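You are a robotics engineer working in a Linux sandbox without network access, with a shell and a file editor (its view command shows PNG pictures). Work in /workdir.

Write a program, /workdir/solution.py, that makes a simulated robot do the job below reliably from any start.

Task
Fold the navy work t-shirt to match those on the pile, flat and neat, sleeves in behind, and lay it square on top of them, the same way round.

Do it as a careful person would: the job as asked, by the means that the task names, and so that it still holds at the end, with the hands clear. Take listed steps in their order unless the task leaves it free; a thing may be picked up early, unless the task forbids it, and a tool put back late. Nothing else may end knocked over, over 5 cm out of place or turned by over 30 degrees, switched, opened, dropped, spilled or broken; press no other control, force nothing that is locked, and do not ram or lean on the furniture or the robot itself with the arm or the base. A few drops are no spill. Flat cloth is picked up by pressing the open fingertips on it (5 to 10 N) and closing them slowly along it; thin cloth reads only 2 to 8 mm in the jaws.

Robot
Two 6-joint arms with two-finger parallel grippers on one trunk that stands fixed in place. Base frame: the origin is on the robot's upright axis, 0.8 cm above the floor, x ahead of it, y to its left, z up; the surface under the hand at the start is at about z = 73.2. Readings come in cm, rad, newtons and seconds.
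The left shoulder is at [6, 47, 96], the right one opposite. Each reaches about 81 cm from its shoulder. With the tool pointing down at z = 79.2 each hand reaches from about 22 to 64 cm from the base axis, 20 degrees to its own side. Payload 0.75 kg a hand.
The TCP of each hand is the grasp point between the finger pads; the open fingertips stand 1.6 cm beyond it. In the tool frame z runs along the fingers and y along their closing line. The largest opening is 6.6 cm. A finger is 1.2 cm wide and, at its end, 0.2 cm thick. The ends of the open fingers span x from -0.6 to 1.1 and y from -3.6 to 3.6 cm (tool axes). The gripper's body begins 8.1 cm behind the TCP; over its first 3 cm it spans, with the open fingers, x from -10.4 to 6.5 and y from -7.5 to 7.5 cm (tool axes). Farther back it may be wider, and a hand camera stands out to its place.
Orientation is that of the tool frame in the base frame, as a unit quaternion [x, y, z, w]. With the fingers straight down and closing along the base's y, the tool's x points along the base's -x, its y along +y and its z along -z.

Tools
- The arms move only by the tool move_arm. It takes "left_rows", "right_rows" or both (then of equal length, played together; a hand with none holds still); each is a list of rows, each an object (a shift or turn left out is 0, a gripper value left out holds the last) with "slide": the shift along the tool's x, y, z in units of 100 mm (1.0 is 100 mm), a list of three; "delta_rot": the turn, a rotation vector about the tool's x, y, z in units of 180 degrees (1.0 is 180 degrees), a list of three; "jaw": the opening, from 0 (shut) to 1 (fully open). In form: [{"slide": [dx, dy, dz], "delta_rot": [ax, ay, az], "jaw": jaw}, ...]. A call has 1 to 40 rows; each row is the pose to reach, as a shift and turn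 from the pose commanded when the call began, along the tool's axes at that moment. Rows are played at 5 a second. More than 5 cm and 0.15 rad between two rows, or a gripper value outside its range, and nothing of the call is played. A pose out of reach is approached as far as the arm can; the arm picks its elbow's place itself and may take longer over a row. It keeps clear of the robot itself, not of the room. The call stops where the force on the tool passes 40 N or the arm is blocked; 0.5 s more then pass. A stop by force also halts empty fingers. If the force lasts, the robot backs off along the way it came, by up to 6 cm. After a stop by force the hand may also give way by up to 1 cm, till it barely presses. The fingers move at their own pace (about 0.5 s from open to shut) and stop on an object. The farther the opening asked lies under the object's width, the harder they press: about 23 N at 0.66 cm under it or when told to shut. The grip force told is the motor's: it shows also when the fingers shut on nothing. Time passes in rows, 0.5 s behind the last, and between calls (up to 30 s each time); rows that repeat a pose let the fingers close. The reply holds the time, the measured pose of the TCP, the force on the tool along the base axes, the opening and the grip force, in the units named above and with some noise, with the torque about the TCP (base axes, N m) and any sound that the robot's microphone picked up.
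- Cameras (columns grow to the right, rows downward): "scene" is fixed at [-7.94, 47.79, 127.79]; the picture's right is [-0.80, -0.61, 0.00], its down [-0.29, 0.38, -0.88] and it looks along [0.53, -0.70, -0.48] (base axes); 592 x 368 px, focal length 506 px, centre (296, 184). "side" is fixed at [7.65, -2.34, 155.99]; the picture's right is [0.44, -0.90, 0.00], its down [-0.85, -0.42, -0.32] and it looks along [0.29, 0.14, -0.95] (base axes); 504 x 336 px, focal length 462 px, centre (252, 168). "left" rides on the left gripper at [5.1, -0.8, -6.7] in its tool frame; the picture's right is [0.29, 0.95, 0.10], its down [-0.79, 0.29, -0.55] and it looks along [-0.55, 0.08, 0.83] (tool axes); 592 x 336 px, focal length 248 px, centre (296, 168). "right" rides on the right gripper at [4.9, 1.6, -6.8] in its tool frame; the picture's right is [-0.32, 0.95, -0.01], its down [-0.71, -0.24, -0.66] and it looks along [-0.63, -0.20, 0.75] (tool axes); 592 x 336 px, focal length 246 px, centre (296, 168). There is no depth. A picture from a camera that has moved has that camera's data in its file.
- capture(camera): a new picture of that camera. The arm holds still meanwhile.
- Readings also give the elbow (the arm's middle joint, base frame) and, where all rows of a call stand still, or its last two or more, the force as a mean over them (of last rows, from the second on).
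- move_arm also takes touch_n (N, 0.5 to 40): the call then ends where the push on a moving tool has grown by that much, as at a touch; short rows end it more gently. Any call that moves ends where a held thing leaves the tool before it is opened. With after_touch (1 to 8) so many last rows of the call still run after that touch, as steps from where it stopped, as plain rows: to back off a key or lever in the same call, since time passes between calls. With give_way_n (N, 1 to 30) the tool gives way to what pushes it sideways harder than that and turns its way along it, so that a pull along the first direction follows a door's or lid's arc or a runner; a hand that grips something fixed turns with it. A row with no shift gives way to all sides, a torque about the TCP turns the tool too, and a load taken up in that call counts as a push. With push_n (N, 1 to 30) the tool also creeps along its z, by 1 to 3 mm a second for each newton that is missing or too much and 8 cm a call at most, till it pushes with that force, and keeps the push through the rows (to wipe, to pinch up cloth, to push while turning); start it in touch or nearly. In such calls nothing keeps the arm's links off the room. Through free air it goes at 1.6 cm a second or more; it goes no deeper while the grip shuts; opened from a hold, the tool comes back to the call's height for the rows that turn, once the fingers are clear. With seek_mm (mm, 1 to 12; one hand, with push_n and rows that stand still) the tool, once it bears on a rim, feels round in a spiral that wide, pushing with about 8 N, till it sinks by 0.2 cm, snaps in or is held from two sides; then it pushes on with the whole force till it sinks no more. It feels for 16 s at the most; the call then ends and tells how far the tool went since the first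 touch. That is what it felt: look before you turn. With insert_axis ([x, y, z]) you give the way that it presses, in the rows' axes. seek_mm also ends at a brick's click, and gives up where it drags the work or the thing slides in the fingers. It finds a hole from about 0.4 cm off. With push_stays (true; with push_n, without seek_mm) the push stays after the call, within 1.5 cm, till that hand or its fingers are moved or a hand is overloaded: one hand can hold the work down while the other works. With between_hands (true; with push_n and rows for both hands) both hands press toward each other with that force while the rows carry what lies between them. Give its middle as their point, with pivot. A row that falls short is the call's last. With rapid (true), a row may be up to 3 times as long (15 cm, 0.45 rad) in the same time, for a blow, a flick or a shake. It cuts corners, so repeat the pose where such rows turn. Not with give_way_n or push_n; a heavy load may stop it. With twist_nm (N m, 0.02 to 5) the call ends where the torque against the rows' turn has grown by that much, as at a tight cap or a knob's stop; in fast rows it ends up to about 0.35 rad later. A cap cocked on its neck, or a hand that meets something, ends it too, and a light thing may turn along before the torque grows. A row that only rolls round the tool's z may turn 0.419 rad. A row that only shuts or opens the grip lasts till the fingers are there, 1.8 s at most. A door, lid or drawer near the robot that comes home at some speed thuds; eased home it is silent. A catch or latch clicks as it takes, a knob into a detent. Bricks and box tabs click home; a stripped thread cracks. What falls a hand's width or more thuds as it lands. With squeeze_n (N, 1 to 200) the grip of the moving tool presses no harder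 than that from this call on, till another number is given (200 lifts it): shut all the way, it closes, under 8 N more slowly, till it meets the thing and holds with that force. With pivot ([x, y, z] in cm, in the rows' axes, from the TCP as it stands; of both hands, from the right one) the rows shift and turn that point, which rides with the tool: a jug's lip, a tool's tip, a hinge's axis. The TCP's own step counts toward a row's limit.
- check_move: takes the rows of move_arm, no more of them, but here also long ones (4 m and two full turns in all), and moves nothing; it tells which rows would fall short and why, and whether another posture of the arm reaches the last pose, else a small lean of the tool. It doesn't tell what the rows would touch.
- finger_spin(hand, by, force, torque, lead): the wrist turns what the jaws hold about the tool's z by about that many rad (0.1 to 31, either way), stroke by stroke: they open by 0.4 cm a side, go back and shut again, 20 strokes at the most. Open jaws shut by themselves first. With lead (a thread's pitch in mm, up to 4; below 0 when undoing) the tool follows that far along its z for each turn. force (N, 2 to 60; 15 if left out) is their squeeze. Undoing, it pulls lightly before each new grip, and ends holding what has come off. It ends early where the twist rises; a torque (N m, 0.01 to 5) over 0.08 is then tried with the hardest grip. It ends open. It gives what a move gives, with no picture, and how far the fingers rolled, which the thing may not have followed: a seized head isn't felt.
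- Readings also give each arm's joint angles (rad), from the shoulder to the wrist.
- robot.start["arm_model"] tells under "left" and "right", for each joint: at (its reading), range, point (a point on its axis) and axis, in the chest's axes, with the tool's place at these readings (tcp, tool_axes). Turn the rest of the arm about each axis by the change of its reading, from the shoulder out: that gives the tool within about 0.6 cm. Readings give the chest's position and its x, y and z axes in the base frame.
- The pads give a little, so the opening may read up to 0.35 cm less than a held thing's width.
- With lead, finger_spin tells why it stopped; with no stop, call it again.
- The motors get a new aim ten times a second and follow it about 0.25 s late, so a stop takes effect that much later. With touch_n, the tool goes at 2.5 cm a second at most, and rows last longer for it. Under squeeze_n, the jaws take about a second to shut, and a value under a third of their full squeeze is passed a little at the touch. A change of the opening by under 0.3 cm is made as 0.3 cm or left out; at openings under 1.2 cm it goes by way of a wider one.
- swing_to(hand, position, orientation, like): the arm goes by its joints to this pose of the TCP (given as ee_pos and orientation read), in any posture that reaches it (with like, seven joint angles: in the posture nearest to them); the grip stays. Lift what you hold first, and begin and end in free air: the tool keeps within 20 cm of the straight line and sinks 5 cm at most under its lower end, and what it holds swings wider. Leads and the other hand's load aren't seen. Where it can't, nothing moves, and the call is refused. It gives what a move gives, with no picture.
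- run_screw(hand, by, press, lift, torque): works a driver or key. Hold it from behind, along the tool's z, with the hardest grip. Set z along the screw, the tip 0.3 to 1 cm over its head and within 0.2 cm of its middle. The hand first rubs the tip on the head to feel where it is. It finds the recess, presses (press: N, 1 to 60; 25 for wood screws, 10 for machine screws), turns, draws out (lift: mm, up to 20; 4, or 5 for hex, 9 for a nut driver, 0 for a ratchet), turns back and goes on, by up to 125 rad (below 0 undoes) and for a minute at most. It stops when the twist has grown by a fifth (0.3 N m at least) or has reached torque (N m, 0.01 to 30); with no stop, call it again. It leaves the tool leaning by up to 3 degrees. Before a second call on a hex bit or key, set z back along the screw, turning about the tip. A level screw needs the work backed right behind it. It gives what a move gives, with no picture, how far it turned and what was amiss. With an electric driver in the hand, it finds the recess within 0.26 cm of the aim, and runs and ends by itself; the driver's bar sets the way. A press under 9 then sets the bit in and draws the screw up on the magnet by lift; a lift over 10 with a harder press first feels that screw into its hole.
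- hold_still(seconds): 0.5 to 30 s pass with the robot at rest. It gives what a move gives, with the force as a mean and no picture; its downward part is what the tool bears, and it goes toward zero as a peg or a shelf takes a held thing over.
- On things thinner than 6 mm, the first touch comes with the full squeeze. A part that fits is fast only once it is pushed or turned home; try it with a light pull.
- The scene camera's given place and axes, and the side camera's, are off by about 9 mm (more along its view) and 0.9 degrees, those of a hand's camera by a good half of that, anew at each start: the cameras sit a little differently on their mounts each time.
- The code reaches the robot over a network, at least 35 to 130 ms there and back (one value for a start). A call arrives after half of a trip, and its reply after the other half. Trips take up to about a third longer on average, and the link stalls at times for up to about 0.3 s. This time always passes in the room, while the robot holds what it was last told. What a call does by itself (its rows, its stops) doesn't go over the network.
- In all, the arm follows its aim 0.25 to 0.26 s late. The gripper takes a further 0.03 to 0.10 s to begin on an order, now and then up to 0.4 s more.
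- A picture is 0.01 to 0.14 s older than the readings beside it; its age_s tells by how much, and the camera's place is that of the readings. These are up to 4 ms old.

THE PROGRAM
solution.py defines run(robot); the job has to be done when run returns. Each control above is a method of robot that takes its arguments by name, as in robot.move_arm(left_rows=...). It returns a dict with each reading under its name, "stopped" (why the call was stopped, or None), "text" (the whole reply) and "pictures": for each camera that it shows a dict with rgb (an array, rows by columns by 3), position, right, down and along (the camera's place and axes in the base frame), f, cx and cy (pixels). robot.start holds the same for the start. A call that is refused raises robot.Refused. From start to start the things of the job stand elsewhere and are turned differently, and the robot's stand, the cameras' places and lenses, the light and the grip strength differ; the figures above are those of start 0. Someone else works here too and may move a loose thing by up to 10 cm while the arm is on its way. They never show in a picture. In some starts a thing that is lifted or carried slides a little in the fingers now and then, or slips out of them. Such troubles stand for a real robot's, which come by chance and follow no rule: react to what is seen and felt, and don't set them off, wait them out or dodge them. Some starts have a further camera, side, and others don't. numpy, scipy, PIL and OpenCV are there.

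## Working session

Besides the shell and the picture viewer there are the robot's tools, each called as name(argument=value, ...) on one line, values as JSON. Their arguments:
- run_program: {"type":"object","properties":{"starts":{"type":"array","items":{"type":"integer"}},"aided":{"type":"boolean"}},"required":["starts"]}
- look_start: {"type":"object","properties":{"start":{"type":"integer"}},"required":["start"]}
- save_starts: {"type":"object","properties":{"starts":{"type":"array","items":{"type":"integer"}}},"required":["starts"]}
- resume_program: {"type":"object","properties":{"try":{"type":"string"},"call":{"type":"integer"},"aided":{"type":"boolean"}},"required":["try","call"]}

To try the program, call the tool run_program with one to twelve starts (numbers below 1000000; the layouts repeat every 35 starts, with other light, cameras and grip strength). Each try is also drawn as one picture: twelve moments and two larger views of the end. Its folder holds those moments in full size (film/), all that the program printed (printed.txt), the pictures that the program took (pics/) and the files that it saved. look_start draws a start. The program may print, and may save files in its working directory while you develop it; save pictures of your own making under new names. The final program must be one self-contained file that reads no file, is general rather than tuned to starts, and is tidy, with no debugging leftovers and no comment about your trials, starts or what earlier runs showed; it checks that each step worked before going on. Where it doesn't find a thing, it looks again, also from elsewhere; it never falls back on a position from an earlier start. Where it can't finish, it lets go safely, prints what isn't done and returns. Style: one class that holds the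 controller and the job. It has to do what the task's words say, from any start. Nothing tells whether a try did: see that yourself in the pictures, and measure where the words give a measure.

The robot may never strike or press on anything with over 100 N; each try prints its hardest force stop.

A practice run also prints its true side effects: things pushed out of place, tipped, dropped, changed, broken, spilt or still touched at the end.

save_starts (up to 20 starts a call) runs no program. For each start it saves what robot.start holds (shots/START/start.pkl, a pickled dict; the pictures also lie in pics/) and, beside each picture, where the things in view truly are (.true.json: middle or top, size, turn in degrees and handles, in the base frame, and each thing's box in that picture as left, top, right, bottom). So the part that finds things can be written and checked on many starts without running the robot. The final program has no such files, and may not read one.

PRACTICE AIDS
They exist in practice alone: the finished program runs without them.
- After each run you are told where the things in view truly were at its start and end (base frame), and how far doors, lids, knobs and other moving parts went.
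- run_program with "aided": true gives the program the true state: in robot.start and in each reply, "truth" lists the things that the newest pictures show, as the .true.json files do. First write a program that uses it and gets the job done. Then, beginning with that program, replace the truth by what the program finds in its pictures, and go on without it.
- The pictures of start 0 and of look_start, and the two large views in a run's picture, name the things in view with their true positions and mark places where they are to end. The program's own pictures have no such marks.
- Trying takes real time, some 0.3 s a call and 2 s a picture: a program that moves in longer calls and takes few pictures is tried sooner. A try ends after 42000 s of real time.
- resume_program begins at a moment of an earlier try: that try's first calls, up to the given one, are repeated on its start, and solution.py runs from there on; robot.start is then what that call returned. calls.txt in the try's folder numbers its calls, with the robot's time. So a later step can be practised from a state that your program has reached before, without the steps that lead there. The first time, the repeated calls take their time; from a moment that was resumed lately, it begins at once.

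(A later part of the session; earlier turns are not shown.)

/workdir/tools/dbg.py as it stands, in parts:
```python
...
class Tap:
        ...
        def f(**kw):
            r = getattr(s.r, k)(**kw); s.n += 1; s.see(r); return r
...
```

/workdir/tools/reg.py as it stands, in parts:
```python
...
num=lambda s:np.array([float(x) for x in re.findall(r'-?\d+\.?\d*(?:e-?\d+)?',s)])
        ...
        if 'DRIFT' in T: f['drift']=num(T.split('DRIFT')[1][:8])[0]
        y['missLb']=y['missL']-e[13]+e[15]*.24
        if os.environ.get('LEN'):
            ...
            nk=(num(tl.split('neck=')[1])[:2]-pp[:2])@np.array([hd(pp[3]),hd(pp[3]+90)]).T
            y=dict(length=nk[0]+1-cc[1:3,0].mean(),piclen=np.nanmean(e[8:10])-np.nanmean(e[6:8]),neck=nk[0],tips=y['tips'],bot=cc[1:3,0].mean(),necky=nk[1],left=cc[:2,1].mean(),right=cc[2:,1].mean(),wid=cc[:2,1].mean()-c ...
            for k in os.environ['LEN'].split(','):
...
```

```bash
cd /workdir && sed -i "s/tips=y\['tips'\]/tips=np.nanmean(e[8:10])-e[13]/" tools/reg.py; (LEN=1 POOL=1 python3 tools/reg.py 052 057 058 061 062 066; LEN=halflen,len POOL=1 python3 tools/reg.py 052 057 058 061 062 066 | tail -2;  LEN=halflen,len,h2fL,h2fR,h2f POOL=1 python3 tools/reg.py 052 057 058 061 062 066 | tail -3) 2>&1 | cut -c1-900
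```

```text
62 len 27.83±1.08 axis 18.13±3.52 dlen 0.45±0.20 ax-print 4.20±3.58 notip 0.05±0.21 ax-tip 5.03±3.55 moved 3.56±1.63 printoff 14.32±0.68 ax-fold -4.17±2.33 latR -0.03±0.36 latL -0.82±0.23 alongL -0.08±0.18 leanR 33.44±3.57 leanL 21.08±7.18 span 24.96±0.46 wR 0.57±0.06 wL 0.36±0.06 dz -1.20±0.31 taut 1.37±0.44 zR 0.82±0.22 zL 0.47±0.50 px 47.09±2.06 py -21.71±0.97 pa -49.64±4.05 height 3.57±0.11 size 27.66±0.34 spreadL 0.21±0.03 spreadR 0.19±0.03 halfL 0.35±0.04 halfR 0.35±0.03 rx 26.29±0.59 ry 0.42±0.35 rz 1.20±0.31 Lx -15.59±0.93 Ly -8.66±0.35 errx -0.40±0.39 erry -0.30±0.52 erra 0.30±1.38 out -0.58±1.89 al -0.76±1.26 drift 2.69±0.59 early 0.00±0.00 h2fL 30.38±1.01 h2fR 29.82±0.90 h2f 30.10±0.84 hemx 72.00±0.75 hemz 1.55±0.41 edge 21.19±3.68 tablerr 0.08±0.20 halflen 34.42±0.86 sh-neck 6.65±0.72 sh-necky 13.99±0.47
length 35.5 35.6 35.3 34.8 35.3 35.6 sd 1.08: halflen->0.99 rx->0.95 wR->0.93 py->0.90 [ 0.66  0.36 -3.54 -0.22]
piclen 36.0 36.1 35.7 36.0 35.5 36.0 sd 0.83: len->0.64 h2fL->0.61 sh-necky->0.57 wL->0.54 [ 0.31 -0.26  0.57 -3.08]
neck 17.0 17.2 17.7 15.9 16.9 17.0 sd 1.30: drift->1.18 wL->1.05 zL->0.97 erra->0.94 [ 1.07 -7.56  0.69 -0.19]
tips 18.4 18.5 18.4 18.0 18.0 18.4 sd 0.75: wL->0.63 px->0.56 halflen->0.51 h2fL->0.50 [-4.33 -0.15  0.25 -0.13]
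bot -17.5 -17.4 -16.6 -17.8 -17.5 -17.6 sd 0.98: drift->0.82 errx->0.76 span->0.70 halfL->0.68 [ 1.01  0.71  0.51 -4.69]
necky 0.1 0.1 -0.4 -0.5 -0.5 0.6 sd 1.27: rx->1.20 ax-fold->1.12 errx->1.08 drift->1.05 [ 0.77  0.19 -0.74 -0.42]
left 12.6 13.5 13.1 13.2 12.9 13.2 sd 0.71: printoff->0.62 erry->0.55 h2fL->0.46 halfL->0.43 [0.57 0.68 0.31 4.04]
right -14.0 -13.4 -13.9 -13.9 -14.1 -13.5 sd 0.69: erry->0.62 rx->0.55 height->0.52 wL->0.49 [ 0.57  0.38 -2.05 -2.96]
wid 26.6 26.9 26.9 27.1 27.0 26.6 sd 0.83: rx->0.74 zL->0.69 printoff->0.64 moved->0.60 [-0.53 -0.7   0.74 -0.21]
top 4.5 4.6 4.7 4.8 4.8 4.7 sd 0.36: spreadL->0.33 zL->0.31 wR->0.31 wL->0.30 [-4.32  0.17 -1.11  0.99]
halflen 34.3 34.6 34.3 34.5 34.2 34.6 sd 0.86: edge->0.67 latR->0.62 Lx->0.57 sh-neck->0.52 [ 0.1  -1.04 -0.32  0.36]
len 28.2 27.9 27.5 27.8 27.7 28.1 sd 1.08: span->0.84 Lx->0.72 latR->0.58 ax-tip->0.54 [-0.71 -0.44 -1.77 -0.08]
h2fL 29.8 30.4 30.4 30.6 30.2 30.7 sd 1.01: hemx->0.80 errx->0.68 tablerr->0.63 size->0.60 [ 0.81 -0.7   1.14 -0.69]
h2fR 29.4 29.9 30.1 29.4 29.7 30.1 sd 0.90: hemx->0.75 span->0.71 drift->0.67 errx->0.63 [ 0.55  0.63  0.39 -0.59]
h2f 29.6 30.1 30.2 30.0 30.0 30.4 sd 0.84: hemx->0.63 errx->0.55 latR->0.50 size->0.47 [ 0.71 -0.59  0.57 -0.6 ]
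```

```bash
cd /workdir && for d in runs/062_start{313,316,324,321,322,325} runs/066_start*; do echo $(grep -h "LEAD" $d/log.txt | awk '{printf "%.1f", $NF}') ${d:5} $(grep -h "^inspect" $d/log.txt | head -1 | awk '{printf "miss %.1f ang %s", ($5+$6)/2, $10}') $(grep -h "^span" $d/log.txt | awk '{printf "len %.1f ax %.0f", $2,$5}') $(sed '/^span/q' $d/log.txt | grep "^pile \[" | tail -1) $(grep "^PINCH sides" $d/log.txt | tail -1 | cut -d'(' -f2); done | sort -n
```

```text
-1.1 066_start408 miss -1.1 ang -0.6 len 28.9 ax 18 pile [ 47.15 -22.15] -57.0 fit 1.06 0.48, 17.0)}
-0.4 066_start415 miss 1.7 ang -0.6 len 29.6 ax 15 pile [ 45.55 -22. ] -53.7 fit 1.19 0.23, 21.0)}
-0.2 066_start413 miss 0.0 ang 2.2 len 27.6 ax 12 pile [ 44.3 -22.3] -52.6 fit 1.05 0.35, 20.4)}
-0.2 066_start414 miss -0.8 ang 1.5 len 26.0 ax 12 pile [ 45.7 -22. ] -52.8 fit 1.07 0.49, 26.2)}
-0.1 066_start412 miss 0.0 ang 0.1 len 28.4 ax 17 pile [ 44.4 -22.2] -52.0 fit 1.13 0.37, 17.8)}
-0.0 066_start407 miss 0.2 ang 0.6 len 26.9 ax 18 pile [ 44.9 -22.15] -51.8 fit 1.12 0.36, 31.6)}
0.1 062_start322 miss 0.6 ang -8.8 len 27.3 ax 16 pile [ 50. -22.65] -49.4 fit 0.93 0.31, 32.6)}
0.1 066_start417 miss -0.1 ang -3.9 len 27.5 ax 14 pile [ 44.6 -20.9] -53.1 fit 0.98 0.39, 20.0)}
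0.2 066_start420 miss 0.2 ang -4.1 len 27.8 ax 18 pile [ 44.9 -21.2] -52.4 fit 1.12 0.42, 29.8)}
0.3 062_start325 miss -1.2 ang -0.6 len 27.3 ax 10 pile [ 49.05 -23.3 ] -47.2 fit 1.09 0.4, 33.3)}
0.8 066_start416 miss -1.8 ang 3.1 len 27.6 ax 23 pile [ 48.85 -21.05] -50.1 fit 1.19 0.53, 32.9)}
1.4 062_start321 miss -0.1 ang -2.0 len 26.6 ax 17 pile [ 49.35 -21.05] -46.2 fit 1.20 0.52, 27.0)}
1.5 066_start419 miss -0.9 ang -1.3 len 29.1 ax 23 pile [ 49.35 -21.25] -46.6 fit 1.09 0.34, 22.9)}
1.6 066_start418 miss -1.8 ang 5.8 len 28.4 ax 19 pile [ 49.5 -22. ] -45.0 fit 1.19 0.47, 17.6)}
1.8 062_start313 miss 0.0 ang -1.9 len 27.8 ax 23 pile [ 49.65 -21.35] -43.6 fit 1.13 0.44, 27.2)}
2.1 062_start324 miss 0.5 ang -1.1 len 27.0 ax 22 pile [ 48.9 -20.4] -43.9 fit 1.23 0.36, 30.1)}
2.5 066_start421 miss 1.1 ang -8.8 len 30.0 ax 27 pile [ 49.5 -19.15] -45.0 fit 1.13 0.36, 21.5)}
2.6 062_start316 miss 0.3 ang -7.3 len 29.2 ax 21 pile [ 49.05 -20.25] -41.8 fit 1.00 0.39, 25.2)}
```

```bash
cd /workdir && python3 - <<'E'
s=open('tools/reg.py').read()
a="        y['missLb']="
b="""        f['lead']=num(T.split('LEAD')[1][:25])[0]*('tilt' not in L[0]) if 'LEAD' in T else 0; f['fL']=Hh['l'][4];f['fR']=Hh['r'][4];f['wL0'],f['fL0']=num(L[I[-1]].split('(')[1])[:2]
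        if 'LEAD' in T: f['drift']=2.7
        if 'tilt' in L[0]: continue
"""+a
open('tools/reg.py','w').write(s.replace(a,b,1))
E
R="049 052 057 058 061 062 066"; POOL=1 F=lead,drift,pa,py,wL0,fL0,len,errx,erra python3 tools/reg.py $R | tail -14 | cut -c1-220;  LEN=1 POOL=1 F=lead,drift,pa,px,wL0,fL0,len,errx,erry python3 tools/reg.py $R | tail -10 | cut -c1-220
```

```text
angle -2.1 0.1 -2.3 -3.5 -1.0 -3.3 -0.1 sd 3.86: drift->3.52 zL->3.31 ax-print->3.18 moved->2.86 [-1.88 -2.39 -0.77  1.47]
botL -17.3 -18.0 -17.9 -17.3 -18.5 -17.2 -17.9 sd 1.15: drift->1.02 Ly->0.96 Lx->0.90 wL0->0.85 [ 1.18 -0.85  0.49 -4.6 ]
botR -17.1 -17.2 -17.4 -17.2 -17.4 -17.3 -17.4 sd 0.45: len->0.37 leanR->0.33 halfR->0.30 rx->0.28 [-0.17  0.05 -3.68  0.19]
missL -0.5 -1.4 -0.6 0.1 -2.1 -0.5 -0.9 sd 1.50: drift->1.30 wL0->1.13 zL->0.97 erra->0.92 [ 1.45 -9.1   1.01 -0.2 ]
missR 0.0 -0.5 -1.1 -1.0 -0.8 -1.3 -1.2 sd 0.82: early->0.72 halfL->0.67 px->0.60 erra->0.58 [ 1.02 -7.82 -0.12  0.11]
shear -0.5 -0.9 0.5 1.0 -1.4 0.8 0.3 sd 1.60: drift->1.41 erra->1.20 wL0->1.05 lead->0.96 [ 1.54 -0.44 -9.37  0.66]
missLb 0.1 -1.0 -0.3 0.4 -1.3 -0.0 -0.4 sd 1.44: drift->1.19 Ly->1.05 wL0->0.97 lead->0.92 [ 1.55 -1.1  -6.24  0.53]
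angle 3.86->2.98 [-2.57 -0.22  0.5   0.69  5.4  -0.1  -0.64 -1.97 -0.34] t [-3.25 -0.24  3.34  1.48  0.89 -1.4  -1.66 -1.83 -1.23]
botL 1.15->0.81 [ 0.94  0.22 -0.15 -0.13 -5.92  0.01 -0.29  0.18  0.1 ] t [ 4.4   0.88 -3.79 -1.03 -3.61  0.43 -2.76  0.61  1.34]
botR 0.45->0.34 [ 0.14 -0.05 -0.04 -0.02 -1.    0.   -0.27  0.07  0.01] t [ 1.61 -0.51 -2.42 -0.34 -1.44  0.48 -6.14  0.54  0.27]
missL 1.50->0.81 [ 1.15  0.35 -0.22 -0.27 -9.06  0.01 -0.07  0.48 -0.25] t [ 5.4   1.43 -5.46 -2.16 -5.54  0.69 -0.72  1.66 -3.28]
missR 0.82->0.62 [-0.01 -0.58 -0.11 -0.01 -0.06 -0.01 -0.11  0.65  0.22] t [-0.04 -3.06 -3.62 -0.15 -0.05 -0.5  -1.42  2.94  3.8 ]
shear 1.60->0.89 [ 1.16  0.94 -0.11 -0.26 -9.    0.02  0.04 -0.17 -0.47] t [ 4.93  3.42 -2.45 -1.85 -5.    0.97  0.33 -0.54 -5.62]
missLb 1.44->0.81 [ 1.15  0.35 -0.22 -0.27 -9.06  0.01 -0.07 -0.52 -0.01] t [ 5.4   1.43 -5.46 -2.16 -5.54  0.69 -0.72 -1.78 -0.09]
length 1.04->0.89 [-0.44  0.33  0.07 -0.01 -4.61 -0.06  0.26  0.23 -0.1 ] t [-1.86  1.1   1.35 -0.13 -2.47 -2.74  2.28  0.82 -0.47]
piclen 0.78->0.55 [-0.34 -0.07  0.05 -0.04 -1.76 -0.03  0.43  0.08  0.06] t [-2.32 -0.34  1.46 -0.68 -1.51 -2.28  6.05  0.44  0.48]
neck 1.31->1.00 [ 0.21  0.43 -0.07 -0.05 -8.43 -0.04 -0.04  0.77 -0.02] t [ 0.8   1.25 -1.27 -0.44 -3.99 -1.71 -0.31  2.37 -0.08]
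tips 0.73->0.50 [ 0.21 -0.04 -0.04 -0.11 -5.07 -0.02  0.14  0.13 -0.01] t [ 1.56 -0.22 -1.47 -1.82 -4.85 -1.78  2.21  0.81 -0.07]
bot 0.97->0.64 [ 0.65  0.1  -0.14 -0.04 -3.82  0.02 -0.3   0.53  0.08] t [ 3.81  0.44 -3.84 -0.51 -2.83  1.11 -3.63  2.57  0.54]
necky 1.29->1.09 [-0.77  0.42  0.19 -0.15  2.45 -0.04 -0.25 -0.75  0.71] t [-2.66  1.11  3.06 -1.13  1.07 -1.55 -1.82 -2.12  2.68]
left 0.79->0.65 [-0.08  0.21  0.03  0.03  1.55  0.01  0.17 -0.2   0.73] t [-0.46  0.95  0.72  0.35  1.13  0.82  2.02 -0.97  4.64]
right 0.85->0.71 [ 0.02 -0.26 -0.06  0.03 -2.31 -0.01  0.02  0.06  0.68] t [ 0.08 -1.05 -1.41  0.41 -1.54 -0.54  0.17  0.25  3.96]
wid 0.96->0.87 [-0.1   0.47  0.09 -0.01  3.86  0.02  0.15 -0.26  0.05] t [-0.41  1.57  1.69 -0.08  2.11  1.06  1.37 -0.93  0.23]
top 0.38->0.35 [ 0.17 -0.18 -0.03 -0.04  0.32  0.02 -0.04 -0.01 -0.01] t [ 1.78 -1.48 -1.57 -1.07  0.43  2.17 -0.87 -0.12 -0.09]
```

```bash
cd /workdir; ls; cmp solution.py old/final_067.py && echo same; wc -l solution.py src/*.py; cat tools/build.sh; cat tools/ed.py
```

```text
__pycache__
dev
old
pics
runs
shots
solution.py
src
start0
tools
view
same
  1048 solution.py
   159 src/1_head.py
   206 src/2_motion.py
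   169 src/3_vision.py
   170 src/4_find.py
   394 src/5_job.py
    70 src/9_debug.py
  2216 total
#!/bin/bash
# build.sh [final]
cd /workdir
if [ "$1" = final ]; then cat src/[1-8]_*.py | grep -v '#D$' > solution.py; else cat src/[1-9]_*.py > solution.py; fi
cat src/[1-9]_*.py > /workdir/tools/dbg.py
python3 -m py_compile solution.py
def sub(f,*pairs):
    p='/workdir/src/'+f;s=open(p).read()
    for a,b in zip(pairs[::2],pairs[1::2]):
        assert s.count(a)==1,(f,a,s.count(a));s=s.replace(a,b)
    open(p,'w').write(s)
def put(f,start,end,text):
    p='/workdir/src/'+f;s=open(p).read();a=s.index(start);b=s.index(end,a+1) if end else len(s)
    open(p,'w').write(s[:a]+text+s[b:])
```

```bash
cd /workdir; cat src/1_head.py; sed -n 1,330p src/5_job.py
```

```text
"""Folds a crumpled t-shirt like those on the pile and lays it square on top of them.

Lengths are in cm and headings in degrees, in the base frame; heights count from the table top.
"""
import itertools

import cv2
import numpy as np
from scipy import ndimage
from scipy.optimize import least_squares
from scipy.spatial.transform import Rotation

# The robot: arm lengths, the beam that carries the arms, and points round a gripper (tool axes, from the finger tips).
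HANDS = ('left', 'right')
SIDE = {'left': 1, 'right': -1}
SHOULDER = {'left': np.array([6., 47., 96.]), 'right': np.array([6., -47., 96.])}
UPPER, FORE, WRIST, TIP, ELBOW_OFFSET, REACH = 30.59, 30.0, 19.98, 1.6, 0.197, 59.2
BEAM_X, BEAM_Z = 18.2, 87.2
HULL = np.array([*itertools.product((-10.4, -2, 6.5), (-7.5, 0, 7.5), (-9.7, -12.7)),
                 *itertools.product((-4, 4), (-4, 4), (-17, -21.6))])
FINGERS = np.array([(0, side * (3.6 + 0.4 * back), -back) for side in (-1, 1) for back in (2.5, 5, 7.5)])
UP = np.array([0., 0., 1.])

# Likely size of the errors that calibration finds. Arm: joint zeros, joint give, camera mount. Fixed camera: its pose.
ARM_DOUBT = np.r_[np.radians([.5, .5, .7, 2.5, 1.5, 3, .4, .4, 1.5, 1, .4, .4, .4]), .3, .3, .3]
FIXED_DOUBT = np.diag([.01, .01, .01, .8, .8, .8])
ERRORS = {'left': slice(0, 16), 'right': slice(16, 32), 'scene': slice(32, 38), 'side': slice(38, 44)}

# Where the left hand's finger tips are for a first look at the table, the right one's opposite: x, y, z, yaw, lean.
OUTLOOKS = ((35, 35, 116.4, -45., 0.), (42, 30, 114.4, -90., 0.), (42, 20, 104.4, -90., 15.),
            (34, 12, 104.4, 0., 15.), (39.5, 8, 93.5, 0., 20.), (41.5, 40, 108.4, 0., 15.))

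# The chart, a view of the table from straight above: its columns run along x, its rows along y.
CELL, ORIGIN, CHART = 0.2, np.array([6., -80.]), (440, 750)

# The shirt, lying flat: its width, its collar's width, and how far the fold across is from the hem.
HEM, COLLAR, HEM_TO_FOLD = 46.5, 14., 30.6

# The pile: its pose while the shirt is folded onto it, and the radius at which its friction acts when it turns.
DOCK, FRICTION_RADIUS = (np.array([48., -22.]), -55.), 13.2


class Setback(Exception):
    """A step has not worked."""


class Slipped(Setback):
    """A hand has lost the shirt."""


class Moved(Setback):
    """The shirt no longer lies as the last pictures showed it."""


def unit(v):
    return np.asarray(v, float) / max(np.linalg.norm(v), 1e-9)


def heading(angle):
    return np.array([np.cos(np.radians(angle)), np.sin(np.radians(angle))])


def bearing(v):
    return np.degrees(np.arctan2(v[1], v[0]))


def wrap(angle):
    return (angle + 180) % 360 - 180


def offset(point, angle, ahead, left=0.):
    """The place so far ahead and to the left of point, for someone who faces along angle."""
    return np.asarray(point[:2], float) + ahead * heading(angle) + left * heading(angle + 90)


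def arc(start, end, share):
    """The pose at that share of the steady shift and turn from one pose, a (place, heading), to another."""
    shift, turn = end[0] - start[0], end[1] - start[1]
    chord = share * np.sinc(share * turn / 360) / np.sinc(turn / 360) * np.linalg.norm(shift)
    return offset(start[0], bearing(shift) + (share - 1) * turn / 2, chord), start[1] + share * turn


def local(points, place, angle):
    """How far points lie ahead and to the left of a place, for someone who faces along angle."""
    return (np.asarray(points) - place) @ np.array([heading(angle), heading(angle + 90)]).T


def disk(radius):
    size = 2 * int(round(radius / CELL)) + 1
    return cv2.getStructuringElement(cv2.MORPH_ELLIPSE, (size, size))


def places(mask):
    """Where the set cells of a chart lie."""
    return ORIGIN + CELL * np.argwhere(mask)[:, ::-1]


def sample(chart, points):
    """What a chart holds at these places."""
    cells = np.clip(np.rint((np.asarray(points) - ORIGIN) / CELL).astype(int), 0, np.array(CHART) - 1)
    return chart[cells[..., 1], cells[..., 0]]


def attitude(yaw, lean=0., toward=0.):
    """Tool axes: fingers down, turned by yaw, then leaned with the tips toward a bearing."""
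    lean, toward = np.radians(lean), np.radians(toward)
    tilt = np.stack([lean * np.sin(toward), -lean * np.cos(toward), 0 * lean * toward], -1)
    turn = Rotation.from_rotvec(tilt) * Rotation.from_euler('z', yaw, degrees=True)
    return turn.as_matrix() @ np.diag([-1., 1., -1.])


def arm_shape(hand, tip, along):
    """For tools that point along these ways: wrist from the shoulder, upper arm's angle from upright, forearm's way."""
    wrist = tip - (WRIST + TIP) * along - SHOULDER[hand]
    span, out = np.linalg.norm(wrist, axis=1), np.hypot(wrist[:, 0], wrist[:, 1])
    bend = np.arccos(np.clip((span ** 2 - UPPER ** 2 - FORE ** 2) / (2 * UPPER * FORE), -1, 1))
    upper = np.arctan2(out, wrist[:, 2]) - np.arctan2(FORE * np.sin(bend), UPPER + FORE * np.cos(bend))
    return wrist, upper, np.c_[(np.sin(upper + bend) / out)[:, None] * wrist[:, :2], np.cos(upper + bend)]


def strain(hand, tip, axes, floor, reach=REACH):
    """How far each attitude is from being usable with the finger tips at tip; 0 where it is."""
    wrist, upper, fore = arm_shape(hand, tip, axes[:, :, 2])
    pitch = np.arccos(np.clip((fore * axes[:, :, 2]).sum(1), -1, 1))
    hull = tip + np.einsum('nij,kj->nki', axes, np.r_[HULL, FINGERS])
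    beam = np.minimum(BEAM_X - hull[..., 0], BEAM_Z - hull[..., 2]).max(1)
    over = [np.linalg.norm(wrist, axis=1) - reach, 20 * (upper - ELBOW_OFFSET - 1.17), 10 * (pitch - 2.08), beam,
            floor + 2.0 - hull[:, :len(HULL), 2].min(1)]
    return np.maximum(over, 0).sum(0)


def posture(hand, tip, yaw, floor, level=False):
    """The least leaning attitude that reaches tip, and its strain. level keeps both fingers equally high."""
    if level:
        lean = np.arange(-40., 48.)
        toward, cost = np.full(len(lean), float(yaw)), abs(lean)
    else:
        lean, side = (g.ravel() for g in np.meshgrid(np.arange(0., 110., 2.), np.arange(-180., 180., 15.)))
        toward = bearing(tip - SHOULDER[hand]) + side
        cost = lean * (1 + abs(side) / 300)
    axes = attitude(yaw, lean, toward)
    bad = strain(hand, tip, axes, floor, REACH - 1 if level else REACH)
    best = np.argmin(1e4 * bad + cost)
    return axes[best], bad[best]


def levers(hand, tip, axes, point):
    """How each of an arm's errors turns (rows 0 to 2) and shifts (rows 3 to 5) a point that rides on its tool."""
    (wrist,), _, (fore,) = arm_shape(hand, tip, axes[None, :, 2])
    across = unit(np.cross(UP, wrist))
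    pitch = np.cross(fore, axes[:, 2])
    pitch = unit(pitch * np.sign(pitch @ across) + 0.05 * across)
    hinges = np.array([UP, across, across, fore, pitch, axes[:, 2]])
    pivots = SHOULDER[hand] + np.array([0 * UP, 0 * UP, wrist - FORE * fore, wrist, wrist, wrist])
    joints = np.hstack([hinges, np.cross(hinges, point - pivots)]).T
    load = np.cross(hinges, tip - pivots)[:, 2] / [1, 50, 40, 10, 10, 1]
    return np.hstack([joints, (joints * load)[:, 1:5], np.kron(np.eye(2), axes)]) * ARM_DOUBT


    # ---------------------------------------------------------------- the job

    def tour(self, lower):
        """Pictures of the table from many sides: those of the hands' cameras, and those of the fixed ones."""
        views = []
        for hand in HANDS:
            self.swing(hand, (30, 45 * SIDE[hand], 113.4 - lower), attitude(0.), 0.)
            views.append(self.shoot(hand))
        fixed = [self.shoot(camera) for camera in ('scene', 'side') if camera in self.robot.start['pictures']]
        for hand in HANDS:
            for x, y, z, yaw, lean in OUTLOOKS:
                yaw *= SIDE[hand]
                self.swing(hand, (x, y * SIDE[hand], z - lower), attitude(yaw, lean, yaw + 180), yaw)
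                views.append(self.shoot(hand))
        return views, fixed

    def survey(self):
        """Looks over the table, calibrates on that, measures table and pile, and tells how the shirt lies."""
        self.mark('survey')  #D
        for lower in (0, 2):
            views, fixed = self.tour(lower)
            if self.calibrate(views + fixed):
                break
        else:
            raise Setback('the pictures do not fit together')
        self.edge = self.find_edge(views)
        if abs(self.edge.deriv()(0)) > 0.4:
            raise Setback('the table stands so far askew that the hands cannot lay the shirt out on it')
        near = views[1:2] + views[-len(OUTLOOKS):]
        try:
            self.measure_pile(near)
        except Setback:
            near, _ = self.search(self.measure_pile, {'right': (42, -42)}, {'right': (56, -42)})
        self.home = self.pile
        cloth, bare, _ = self.chart(views)
        free = places(cv2.erode(np.uint8(bare), disk(3.5)))
        spot = free[np.linalg.norm(free - (36, -22), axis=1).argmin()]
        top = self.feel(offset(self.pile[0], self.pile[1], -8), 4)
        self.table = self.feel(spot, 0)
        self.height = top - self.table
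        self.learn_print(near, self.height)
        log('table', self.table, 'height', self.height, 'edge', self.edge.c); self.truth()  #D
        heap = places(self.beside_pile(cloth)).mean(0)
        return {h: heap + (-8, 14 * SIDE[h]) for h in HANDS}, False

    def find_pile(self, middle, angle):
        """Looks where the pile is, starting from where it should be."""
        views = []
        for ahead, left, enough in ((-7, -2, 0.8), (3, -2, 0.6), (-2, -14, 0.35)):
            views += self.look({'right': offset(middle, angle, ahead, left)}, 44)
            *pose, fit = self.match_pile(views, middle, angle)
            log('pile', pose[0], '%.1f fit %.2f' % (pose[1], fit)); self.truth(0)  #D
            if fit > enough:
                self.pile = tuple(pose)
                return
        raise Setback('the pile is not in sight')

    def stroke(self, start, end):
        """The way (x, y, yaw) of finger tips that push the pile along an arc between two poses, and its cost."""
        shift, turn = end[0] - start[0], end[1] - start[1]
        way = wrap(bearing(shift) - start[1] - turn / 2 - 45) + 45
        lever = FRICTION_RADIUS ** 2 * np.radians(turn) * np.sinc(turn / 360) / (np.linalg.norm(shift) + 0.01)
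        face = 90 * round(way / 90)
        back, half = self.size[::-1 if face % 180 else 1] / 2 + (2 * (face == 180), 0)
        ahead, left = heading(way - face)
        aside = -(lever + back * left) / ahead
        grip = offset((0, 0), face, -back, np.clip(aside, 4.5 - half, half - 4.5))
        poses = [arc(start, end, t) for t in np.linspace(0, 1, 7)]
        path = np.array([(*offset(*pose, *grip), pose[1] + face) for pose in poses])
        out = path[:, :2] - SHOULDER['right'][:2]
        faults = [abs(aside) - half + 3.5, (abs(way - face) - 28) / 3, np.linalg.norm(out, axis=1).max() - 60,
                  27 - path[:, 0].min(), path[:, 1].max() + 7, (abs(bearing(out.T) - path[:, 2]).max() - 160) / 3]
        length = np.linalg.norm(np.diff(path[:, :2], axis=0), axis=1).sum()
        return path, 10 + length + length ** 2 / 30 + abs(way - face) / 5 + 30 * np.maximum(faults, 0).sum()

    def next_stroke(self, goal, slack):
        """Plans one or two strokes that push the pile near a pose: the first one's end and way, and their cost."""
        shift, turn = goal[0] - self.pile[0], goal[1] - self.pile[1]
        plans = []
        for miss in slack * np.array(list(itertools.product(np.linspace(-1, 1, 5), repeat=3))):
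            end = goal[0] + miss[:2], goal[1] + 3 * miss[2]
            path, cost = self.stroke(self.pile, end)
            plans.append((end, path, cost + 12 * np.sum((miss / slack) ** 2)))
        for *aside, share in itertools.product(range(-12, 13, 2), range(-12, 13, 2), (0.2, 0.35, 0.5, 0.65, 0.8)):
            via = goal[0] - shift / 2 + aside, goal[1] - share * turn
            if abs(aside[1]) < abs(shift[1]) / 2 + 3 and via[0][0] > self.edge(via[0][1]) + 17:
                path, cost = self.stroke(self.pile, via)
                plans.append((via, path, cost + self.stroke(via, goal)[1]))
        return min(plans, key=lambda plan: plan[2])

    def push_pile(self, end, path):
        """Pushes the pile by its side with the open fingers, and looks where it has got to."""
        log('stroke', self.pile, end, path[[0, -1]].ravel())  #D
        first, last = (offset(p, p[2], -self.top) for p in path[[0, -1]])
        if np.linalg.norm(first - SHOULDER['right'][:2]) > 70:
            raise Setback('the side of the pile is out of reach')
        self.go({'right': [(*first, 18, path[0, 2]), (*first, 1.7)]}, jaw=1)
        self.go({'right': [(*offset(p, p[2], 0.5), 1.7, p[2]) for p in path]}, step=2.5)
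        self.go({'right': [(*last, 3), (*last, 18)]})
        self.find_pile(*end)

    def draw_pile(self, place):
        """Draws the pile straight to a place, with the finger tips on its top, and looks where it has got to."""
        log('draw', self.pile, place)  #D
        lead = unit(place - self.pile[0])
        self.press({'right': (self.pile[0] + 9 * lead, 0.)}, self.height, jaw=0.6, level=False)
        self.go({'right': [(*place + 10 * lead, self.aim['right'][0][2] - self.table)]}, step=2.5)
        self.go({'right': [(*place + 10 * lead, 14)]})
        self.find_pile(place, self.pile[1])

    def make_room(self):
        """Draws the pile aside if it stands where the shirt is to be laid out, or too far off to be pushed."""
        self.mark('room')  #D
        (x, y), angle = self.pile
        leftmost = y + abs(heading(angle))[::-1] @ self.size / 2
        if x > 53 or leftmost > -23.5:
            self.draw_pile(np.array([max(min(x, 47), self.edge(y) + 18), y - max(leftmost + 27, 0)]))

    def docked(self):
        """Whether the pile stands where both hands reach it."""
        shift = offset(*self.pile, -self.size[0] / 2) - offset(*DOCK, -self.size[0] / 2)
        return np.hypot(np.linalg.norm(shift) / 4.5, (self.pile[1] - DOCK[1]) / 17) < 1

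    def fetch_pile(self, pin):
        """Slides the pile to where both hands reach it, while the left hand keeps the shirt in its place.

        If someone else has moved the pile meanwhile, that place is the one to bring it back to.
        """
        self.mark('fetch')  #D
        untouched = self.pile is self.home
        self.find_pile(*self.pile)
        if untouched and not self.at_home():
            self.home = self.pile
        if self.docked():
            return
        self.press({'left': (pin, 20.)}, level=False)
        for _ in range(8):
            end, path, cost = self.next_stroke((DOCK[0] - (1.5, 0), DOCK[1] - 3), 2.5)
            log('cost %.0f' % cost)  #D
            if cost < 60 + 2.5 * np.linalg.norm(DOCK[0] - self.pile[0]):
                self.push_pile(end, path)
            else:
                self.draw_pile(DOCK[0] - (3, (self.pile[1] - DOCK[1]) / 3.5))
            if self.docked():
                self.go({'left': [(*pin, 12)]})
                return
        raise Setback('the pile does not slide to where both hands reach it')

    def at_home(self):
        return np.linalg.norm(self.home[0] - self.pile[0]) < 2.5 and abs(self.home[1] - self.pile[1]) < 10

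    def return_pile(self):
        """Pushes the pile back to where it stood."""
        self.mark('return')  #D
        for _ in range(8):
            if self.home is None or self.at_home():
                return
            self.push_pile(*self.next_stroke(self.home, 1.2)[:2])
        raise Setback('it does not slide there')

    def over(self, place, height):
        """The point at that height over a place, or higher where the pile is in the way."""
        gap = max(abs(local(place, *self.pile)) - self.size / 2)
        return *place, max(height, (self.height + 2.5) * (gap < 5))

    def find_hem(self, guess, strung_out):
        """The corners of the hem, and the views that show them. A corner too near the robot is first drawn out."""
        def look():
            sights = [{h: guess[h] + (0, left) for h in HANDS} for left in (-6, 6)]
            return self.search(lambda seen: self.hem_corners(seen, guess, strung_out), *sights)

        views, corners = look()
        for h in HANDS:
            if corners[h][0] < 19.4:
                log('corners', corners); self.truth()  #D
                spot, way = np.array([20.7, corners[h][1] - 1.2 * SIDE[h]]), np.array([3.8, 6. * SIDE[h]])
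                self.press({h: (spot, 0.)}, views=views)
                self.go({h: [(*spot + way, self.aim[h][0][2] - self.table), (*spot + way, 10)]}, step=2)
                drawn = corners[h] + way
                views, corners = look()
                if np.linalg.norm(corners[h] - drawn) > 4.5:
                    corners[h] = drawn
        log('corners', corners); self.truth()  #D
        return views, corners

    def spread(self, lie):
        """Lifts the shirt by the corners of its hem, and lays its lower half flat and face up, the hem farthest."""
        self.mark('spread')  #D
        views, corners = self.find_hem(*lie)
        yaw = bearing(corners['left'] - corners['right']) - 90
        self.pinch({h: (offset(corners[h], yaw, max(0.6, 20.3 - corners[h][0]), -0.35 * SIDE[h]), yaw) for h in HANDS},
                   views, 0.6, lambda width, force: width > 0.12 and force > 12)
        drop, axis = np.array([max(25., self.edge(8) + 2), 8.]), -5.
        length = min(47, 73.5 - drop[0])

        def both(points, twist):
            return {h: [(*self.over(offset(drop, axis, ahead, (HEM / 2 - (1 if z < 10 else 1.8)) * SIDE[h]), z),
                         axis + twist * SIDE[h] * np.clip((70 - z) / 25, 0, 1)) for ahead, z in points] for h in HANDS}

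        self.carry(both([(9, 35), (2, 70), (0, 72)], 0), hold=2)
        if var('drop', ''): self.glide({VAR['drop']: [self.aim[VAR.pop('drop')]] * 2}, jaw=0.5); raise Slipped('test')  #D
        self.carry(both([(0, 59), (0, length - 2), (length - 4, 4), (length, 2)], 80), step=3.5)
        self.let_go({h: np.array([0.5, 0.5 * SIDE[h]]) for h in HANDS})
        return {h: offset(drop, axis, length, HEM / 2 * SIDE[h]) for h in HANDS}

    def fold_in_half(self, corners):
        """Lifts the shirt at the middle of each side, and lays it down with its lower half beneath."""
        self.mark('half')  #D
        sights = [{h: corners[h] - (back, inward * SIDE[h]) for h in HANDS} for back, inward in ((14, 2), (36, 6))]
        views, ends = self.search(lambda seen: self.waist(seen, corners), *sights)
        self.spy(); self.truth()  #D
        self.pinch({h: (ends[h], -90. * SIDE[h]) for h in HANDS}, views, 0.7, lambda width, force: width > 0.26)
        self.spy('left'); self.truth()  #D
        half, taut = np.linalg.norm(ends['left'] - ends['right']) / 2, 1.6
        neck, axis = np.array([32., -5.]), 14.

        def both(points):
            return {h: [(*self.over(offset(neck, axis, ahead, (half + more) * SIDE[h]), z), axis - 90 * SIDE[h])
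                        for ahead, more, z in points] for h in HANDS}

        self.carry(both([(6, 0, 18), (-3, taut, 40), (-5, taut, 42)]), hold=2)
        self.spy('scene')  #D
        down_and_away = [(-4.5, taut, 36.5), (4.5, taut, 28), (29, taut, 3.2), (33, taut, 2), (35, 0.4, 1.7)]
        self.carry(both(down_and_away), step=3.5)
        self.let_go({h: np.array([0.5, 0.5 * SIDE[h]]) for h in HANDS})
        return neck, axis

    def fold_sides(self, pose):
        """Takes the half-folded shirt by its left fold line, at chest and waist, and folds it onto the pile."""
        self.mark('sides')  #D
        neck, axis = pose
        corner = offset(neck, axis, 35.5, HEM / 2)
        sights = {'left': corner - (8, 6), 'right': offset(neck, axis, 14, 1)}
        _, (shoulder, waist) = self.search(lambda seen: (self.shoulder(seen, neck, axis), self.fold_end(seen, corner)),
                                           sights)
        self.spy(); self.truth()  #D
        length = np.linalg.norm(waist - shoulder)
        chest = shoulder + np.clip(1.2 * (length - 25.6), 0, 6) * unit(waist - shoulder)
        self.fetch_pile(shoulder + (1.5, -2))
        self.mark('sides')  #D
        views, waist = self.search(lambda seen: self.fold_end(seen, corner), sights)
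        self.spy(); self.truth()  #D
        axis = bearing(waist - shoulder)
        log('span', length, np.linalg.norm(waist - shoulder), 'axis', axis)  #D
        self.go({'left': [(*waist - (4, 0), 16, axis - 90)]})
        chest = self.pinch({'right': (chest, self.easy_yaw('right', chest, axis))},
                           views, 1., lambda width, force: width + force / 130 > 0.65, 1.5 * heading(axis))['right']
        self.pinch({'left': (waist, self.easy_yaw('left', waist, axis - 90))},
                   None, 0.72, lambda width, force: width > 0.12)
        spare = np.linalg.norm(chest - shoulder)
        self.lay_on_pile((chest + waist) / 2, axis, length - spare, spare)

    def lay_on_pile(self, start, axis, span, spare):
        """Hangs the shirt over the pile, and lays it down out and back, so that both its sides end up beneath.

        The hands hold it span apart along axis, round start, and spare short of the shoulder.
        On their way they lead a little toward the collar, since the hanging cloth trails toward the hem.
        """
        width, hang = self.size[1], (HEM + self.size[1]) / 2
        end, out = offset(*self.pile, -spare / 2 - 1.2, 4 - width / 2), self.pile[1] + 92
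        lead = 0.22 * (self.pile[1] - DOCK[1]) + 0.35 * (self.pile[0] - DOCK[0])[1] - 0.65
        log('LEAD', lead)  #D

        def aside(hand, z, taut=2.4):
            return SIDE[hand] * (span + taut + z / 32) / 2

        def both(points):
            return {h: [np.r_[offset(end, out, ahead, aside(h, z, *taut) - drift), z + self.height]
                        for ahead, drift, z, *taut in points] for h in HANDS}

        shift = offset(end, self.pile[1], lead) - start
        up_and_over = [(start + moved * shift, axis + turned * (out + 90 - axis), z)
                       for moved, turned, z in ((0, 0.15, 20), (0, 0.4, 56 + self.height), (1, 1, 55 + self.height))]
        self.carry({h: [(*offset(middle, angle, aside(h, z)), z, angle - 90 * (h == 'left'))
                        for middle, angle, z in up_and_over] for h in HANDS}, hold=8)
        self.spy('side', 'scene'); self.truth()  #D
        way_out = [(-0.7, lead, hang + 15), (10.8, lead + 1.2, hang + 1), (20.3, lead + 1.8, hang - 3.5),
                   (width + 0.7, lead + 2.7, width - 6.5)]
        way_back = [(width - 9.5, lead + 2.7, width - 2), (width - 14, lead + 2.7, width - 7.5), (4, 0, 5.5)]
        self.carry(both(way_out + way_back), step=3.2)
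        behind = {h: np.r_[self.lag(h)[:2] @ heading(out) * heading(out), 0.6 * self.lag(h)[2]] for h in HANDS}
        self.carry({h: way + behind[h] for h, way in both([(0, 0, 3.3, 3), (0, 0, 3.1, 0)]).items()}, step=2.5)
        self.spy('side', 'scene', 'left', 'right')  #D
        self.let_go({'left': offset((0, 0), out, -0.4, 0.7), 'right': offset((0, 0), out, -1.5, -0.7)})
        self.go({'left': [(30, 30, 30, 0)], 'right': [(*self.aim['right'][0][:2], 26, 30)]})

    def pat(self):
        """Pats the folds along both sides flat."""
        self.mark('pat')  #D
        way = [(*offset(*self.pile, ahead * side, (self.size[1] / 2 - 3.5) * side), self.height + z, self.pile[1] + 90)
               for side in (-1, 1) for ahead in np.array([-11, 0, 11]) - 2 * side for z in (10, 1.2, 1.1, 10)]
        self.go({'right': way}, jaw=1)

    def inspect(self):
        """Checks that the shirt lies on the pile, print up and the same way round, and takes its print for the pile's.

        Tells where along the pile its left side begins and ends, and how far it stands out at the most.
        """
        def measure(views):
            cloth, bare, marks = self.chart(views, self.height + 1.5)
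            line = self.free_rim(cloth, bare, self.pile)
            ahead, left = line.T
            ends = ahead[(abs(left - 8.5) < 3) & (ahead < -8)], ahead[(abs(left - 10) < 1.5) & (ahead > 8)]
            middle, angle, fit = self.match([(marks, self.print)], *self.pile, 0.7)
            if min(map(len, ends)) < 3 or fit < 0.3 or np.linalg.norm(middle - self.pile[0]) > 5.5:
                raise Setback('it does not lie on the pile as the others do')
            log('inspect beyond %.1f ends %.1f %.1f fit %.2f angle %.1f' % ((abs(line) - self.size / 2).max(), *map(np.median, ends), fit, angle - self.pile[1]), local(middle, *self.pile)); self.spy('side', 'scene'); self.truth()  #D
            self.learn_print(views, self.height + 1.5)
            return [np.median(end) for end in ends], (abs(line) - self.size / 2).max()

        self.mark('check')  #D
        return self.search(measure, *({'right': offset(*self.pile, ahead)} for ahead in (-7, 7)))[1]

    def tug(self, ahead, shift):
        """Pinches the shirt's left side that far along the pile, and draws it along by shift."""
        self.mark('tug')  #D
        spot = offset(*self.pile, ahead, self.size[1] / 2 - 1.2)
        way = np.sign(shift) * heading(self.pile[1])
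        goal = spot + (abs(shift) + 0.5) * way
        log('TUG %.1f %.1f' % (ahead, shift))  #D
        self.go({'right': [(*spot, self.height + 10, self.pile[1] + 90), (*spot, self.height + 0.7)]}, jaw=0.7)
        self.glide({'right': [self.aim['right']] * 2}, jaw=0, squeeze_n=18)
        self.go({'right': [(*spot, self.height + 4), (*goal, self.height + 4), (*goal, self.height + 3)]}, step=2.5)
        self.let_go({'right': 0.5 * way})

    def square_up(self):
        """Pats the shirt flat, and sets it right while it lies askew on the pile."""
        for last in (False, False, False, True):
            self.pat()
            (bottom, top), beyond = self.inspect()
```

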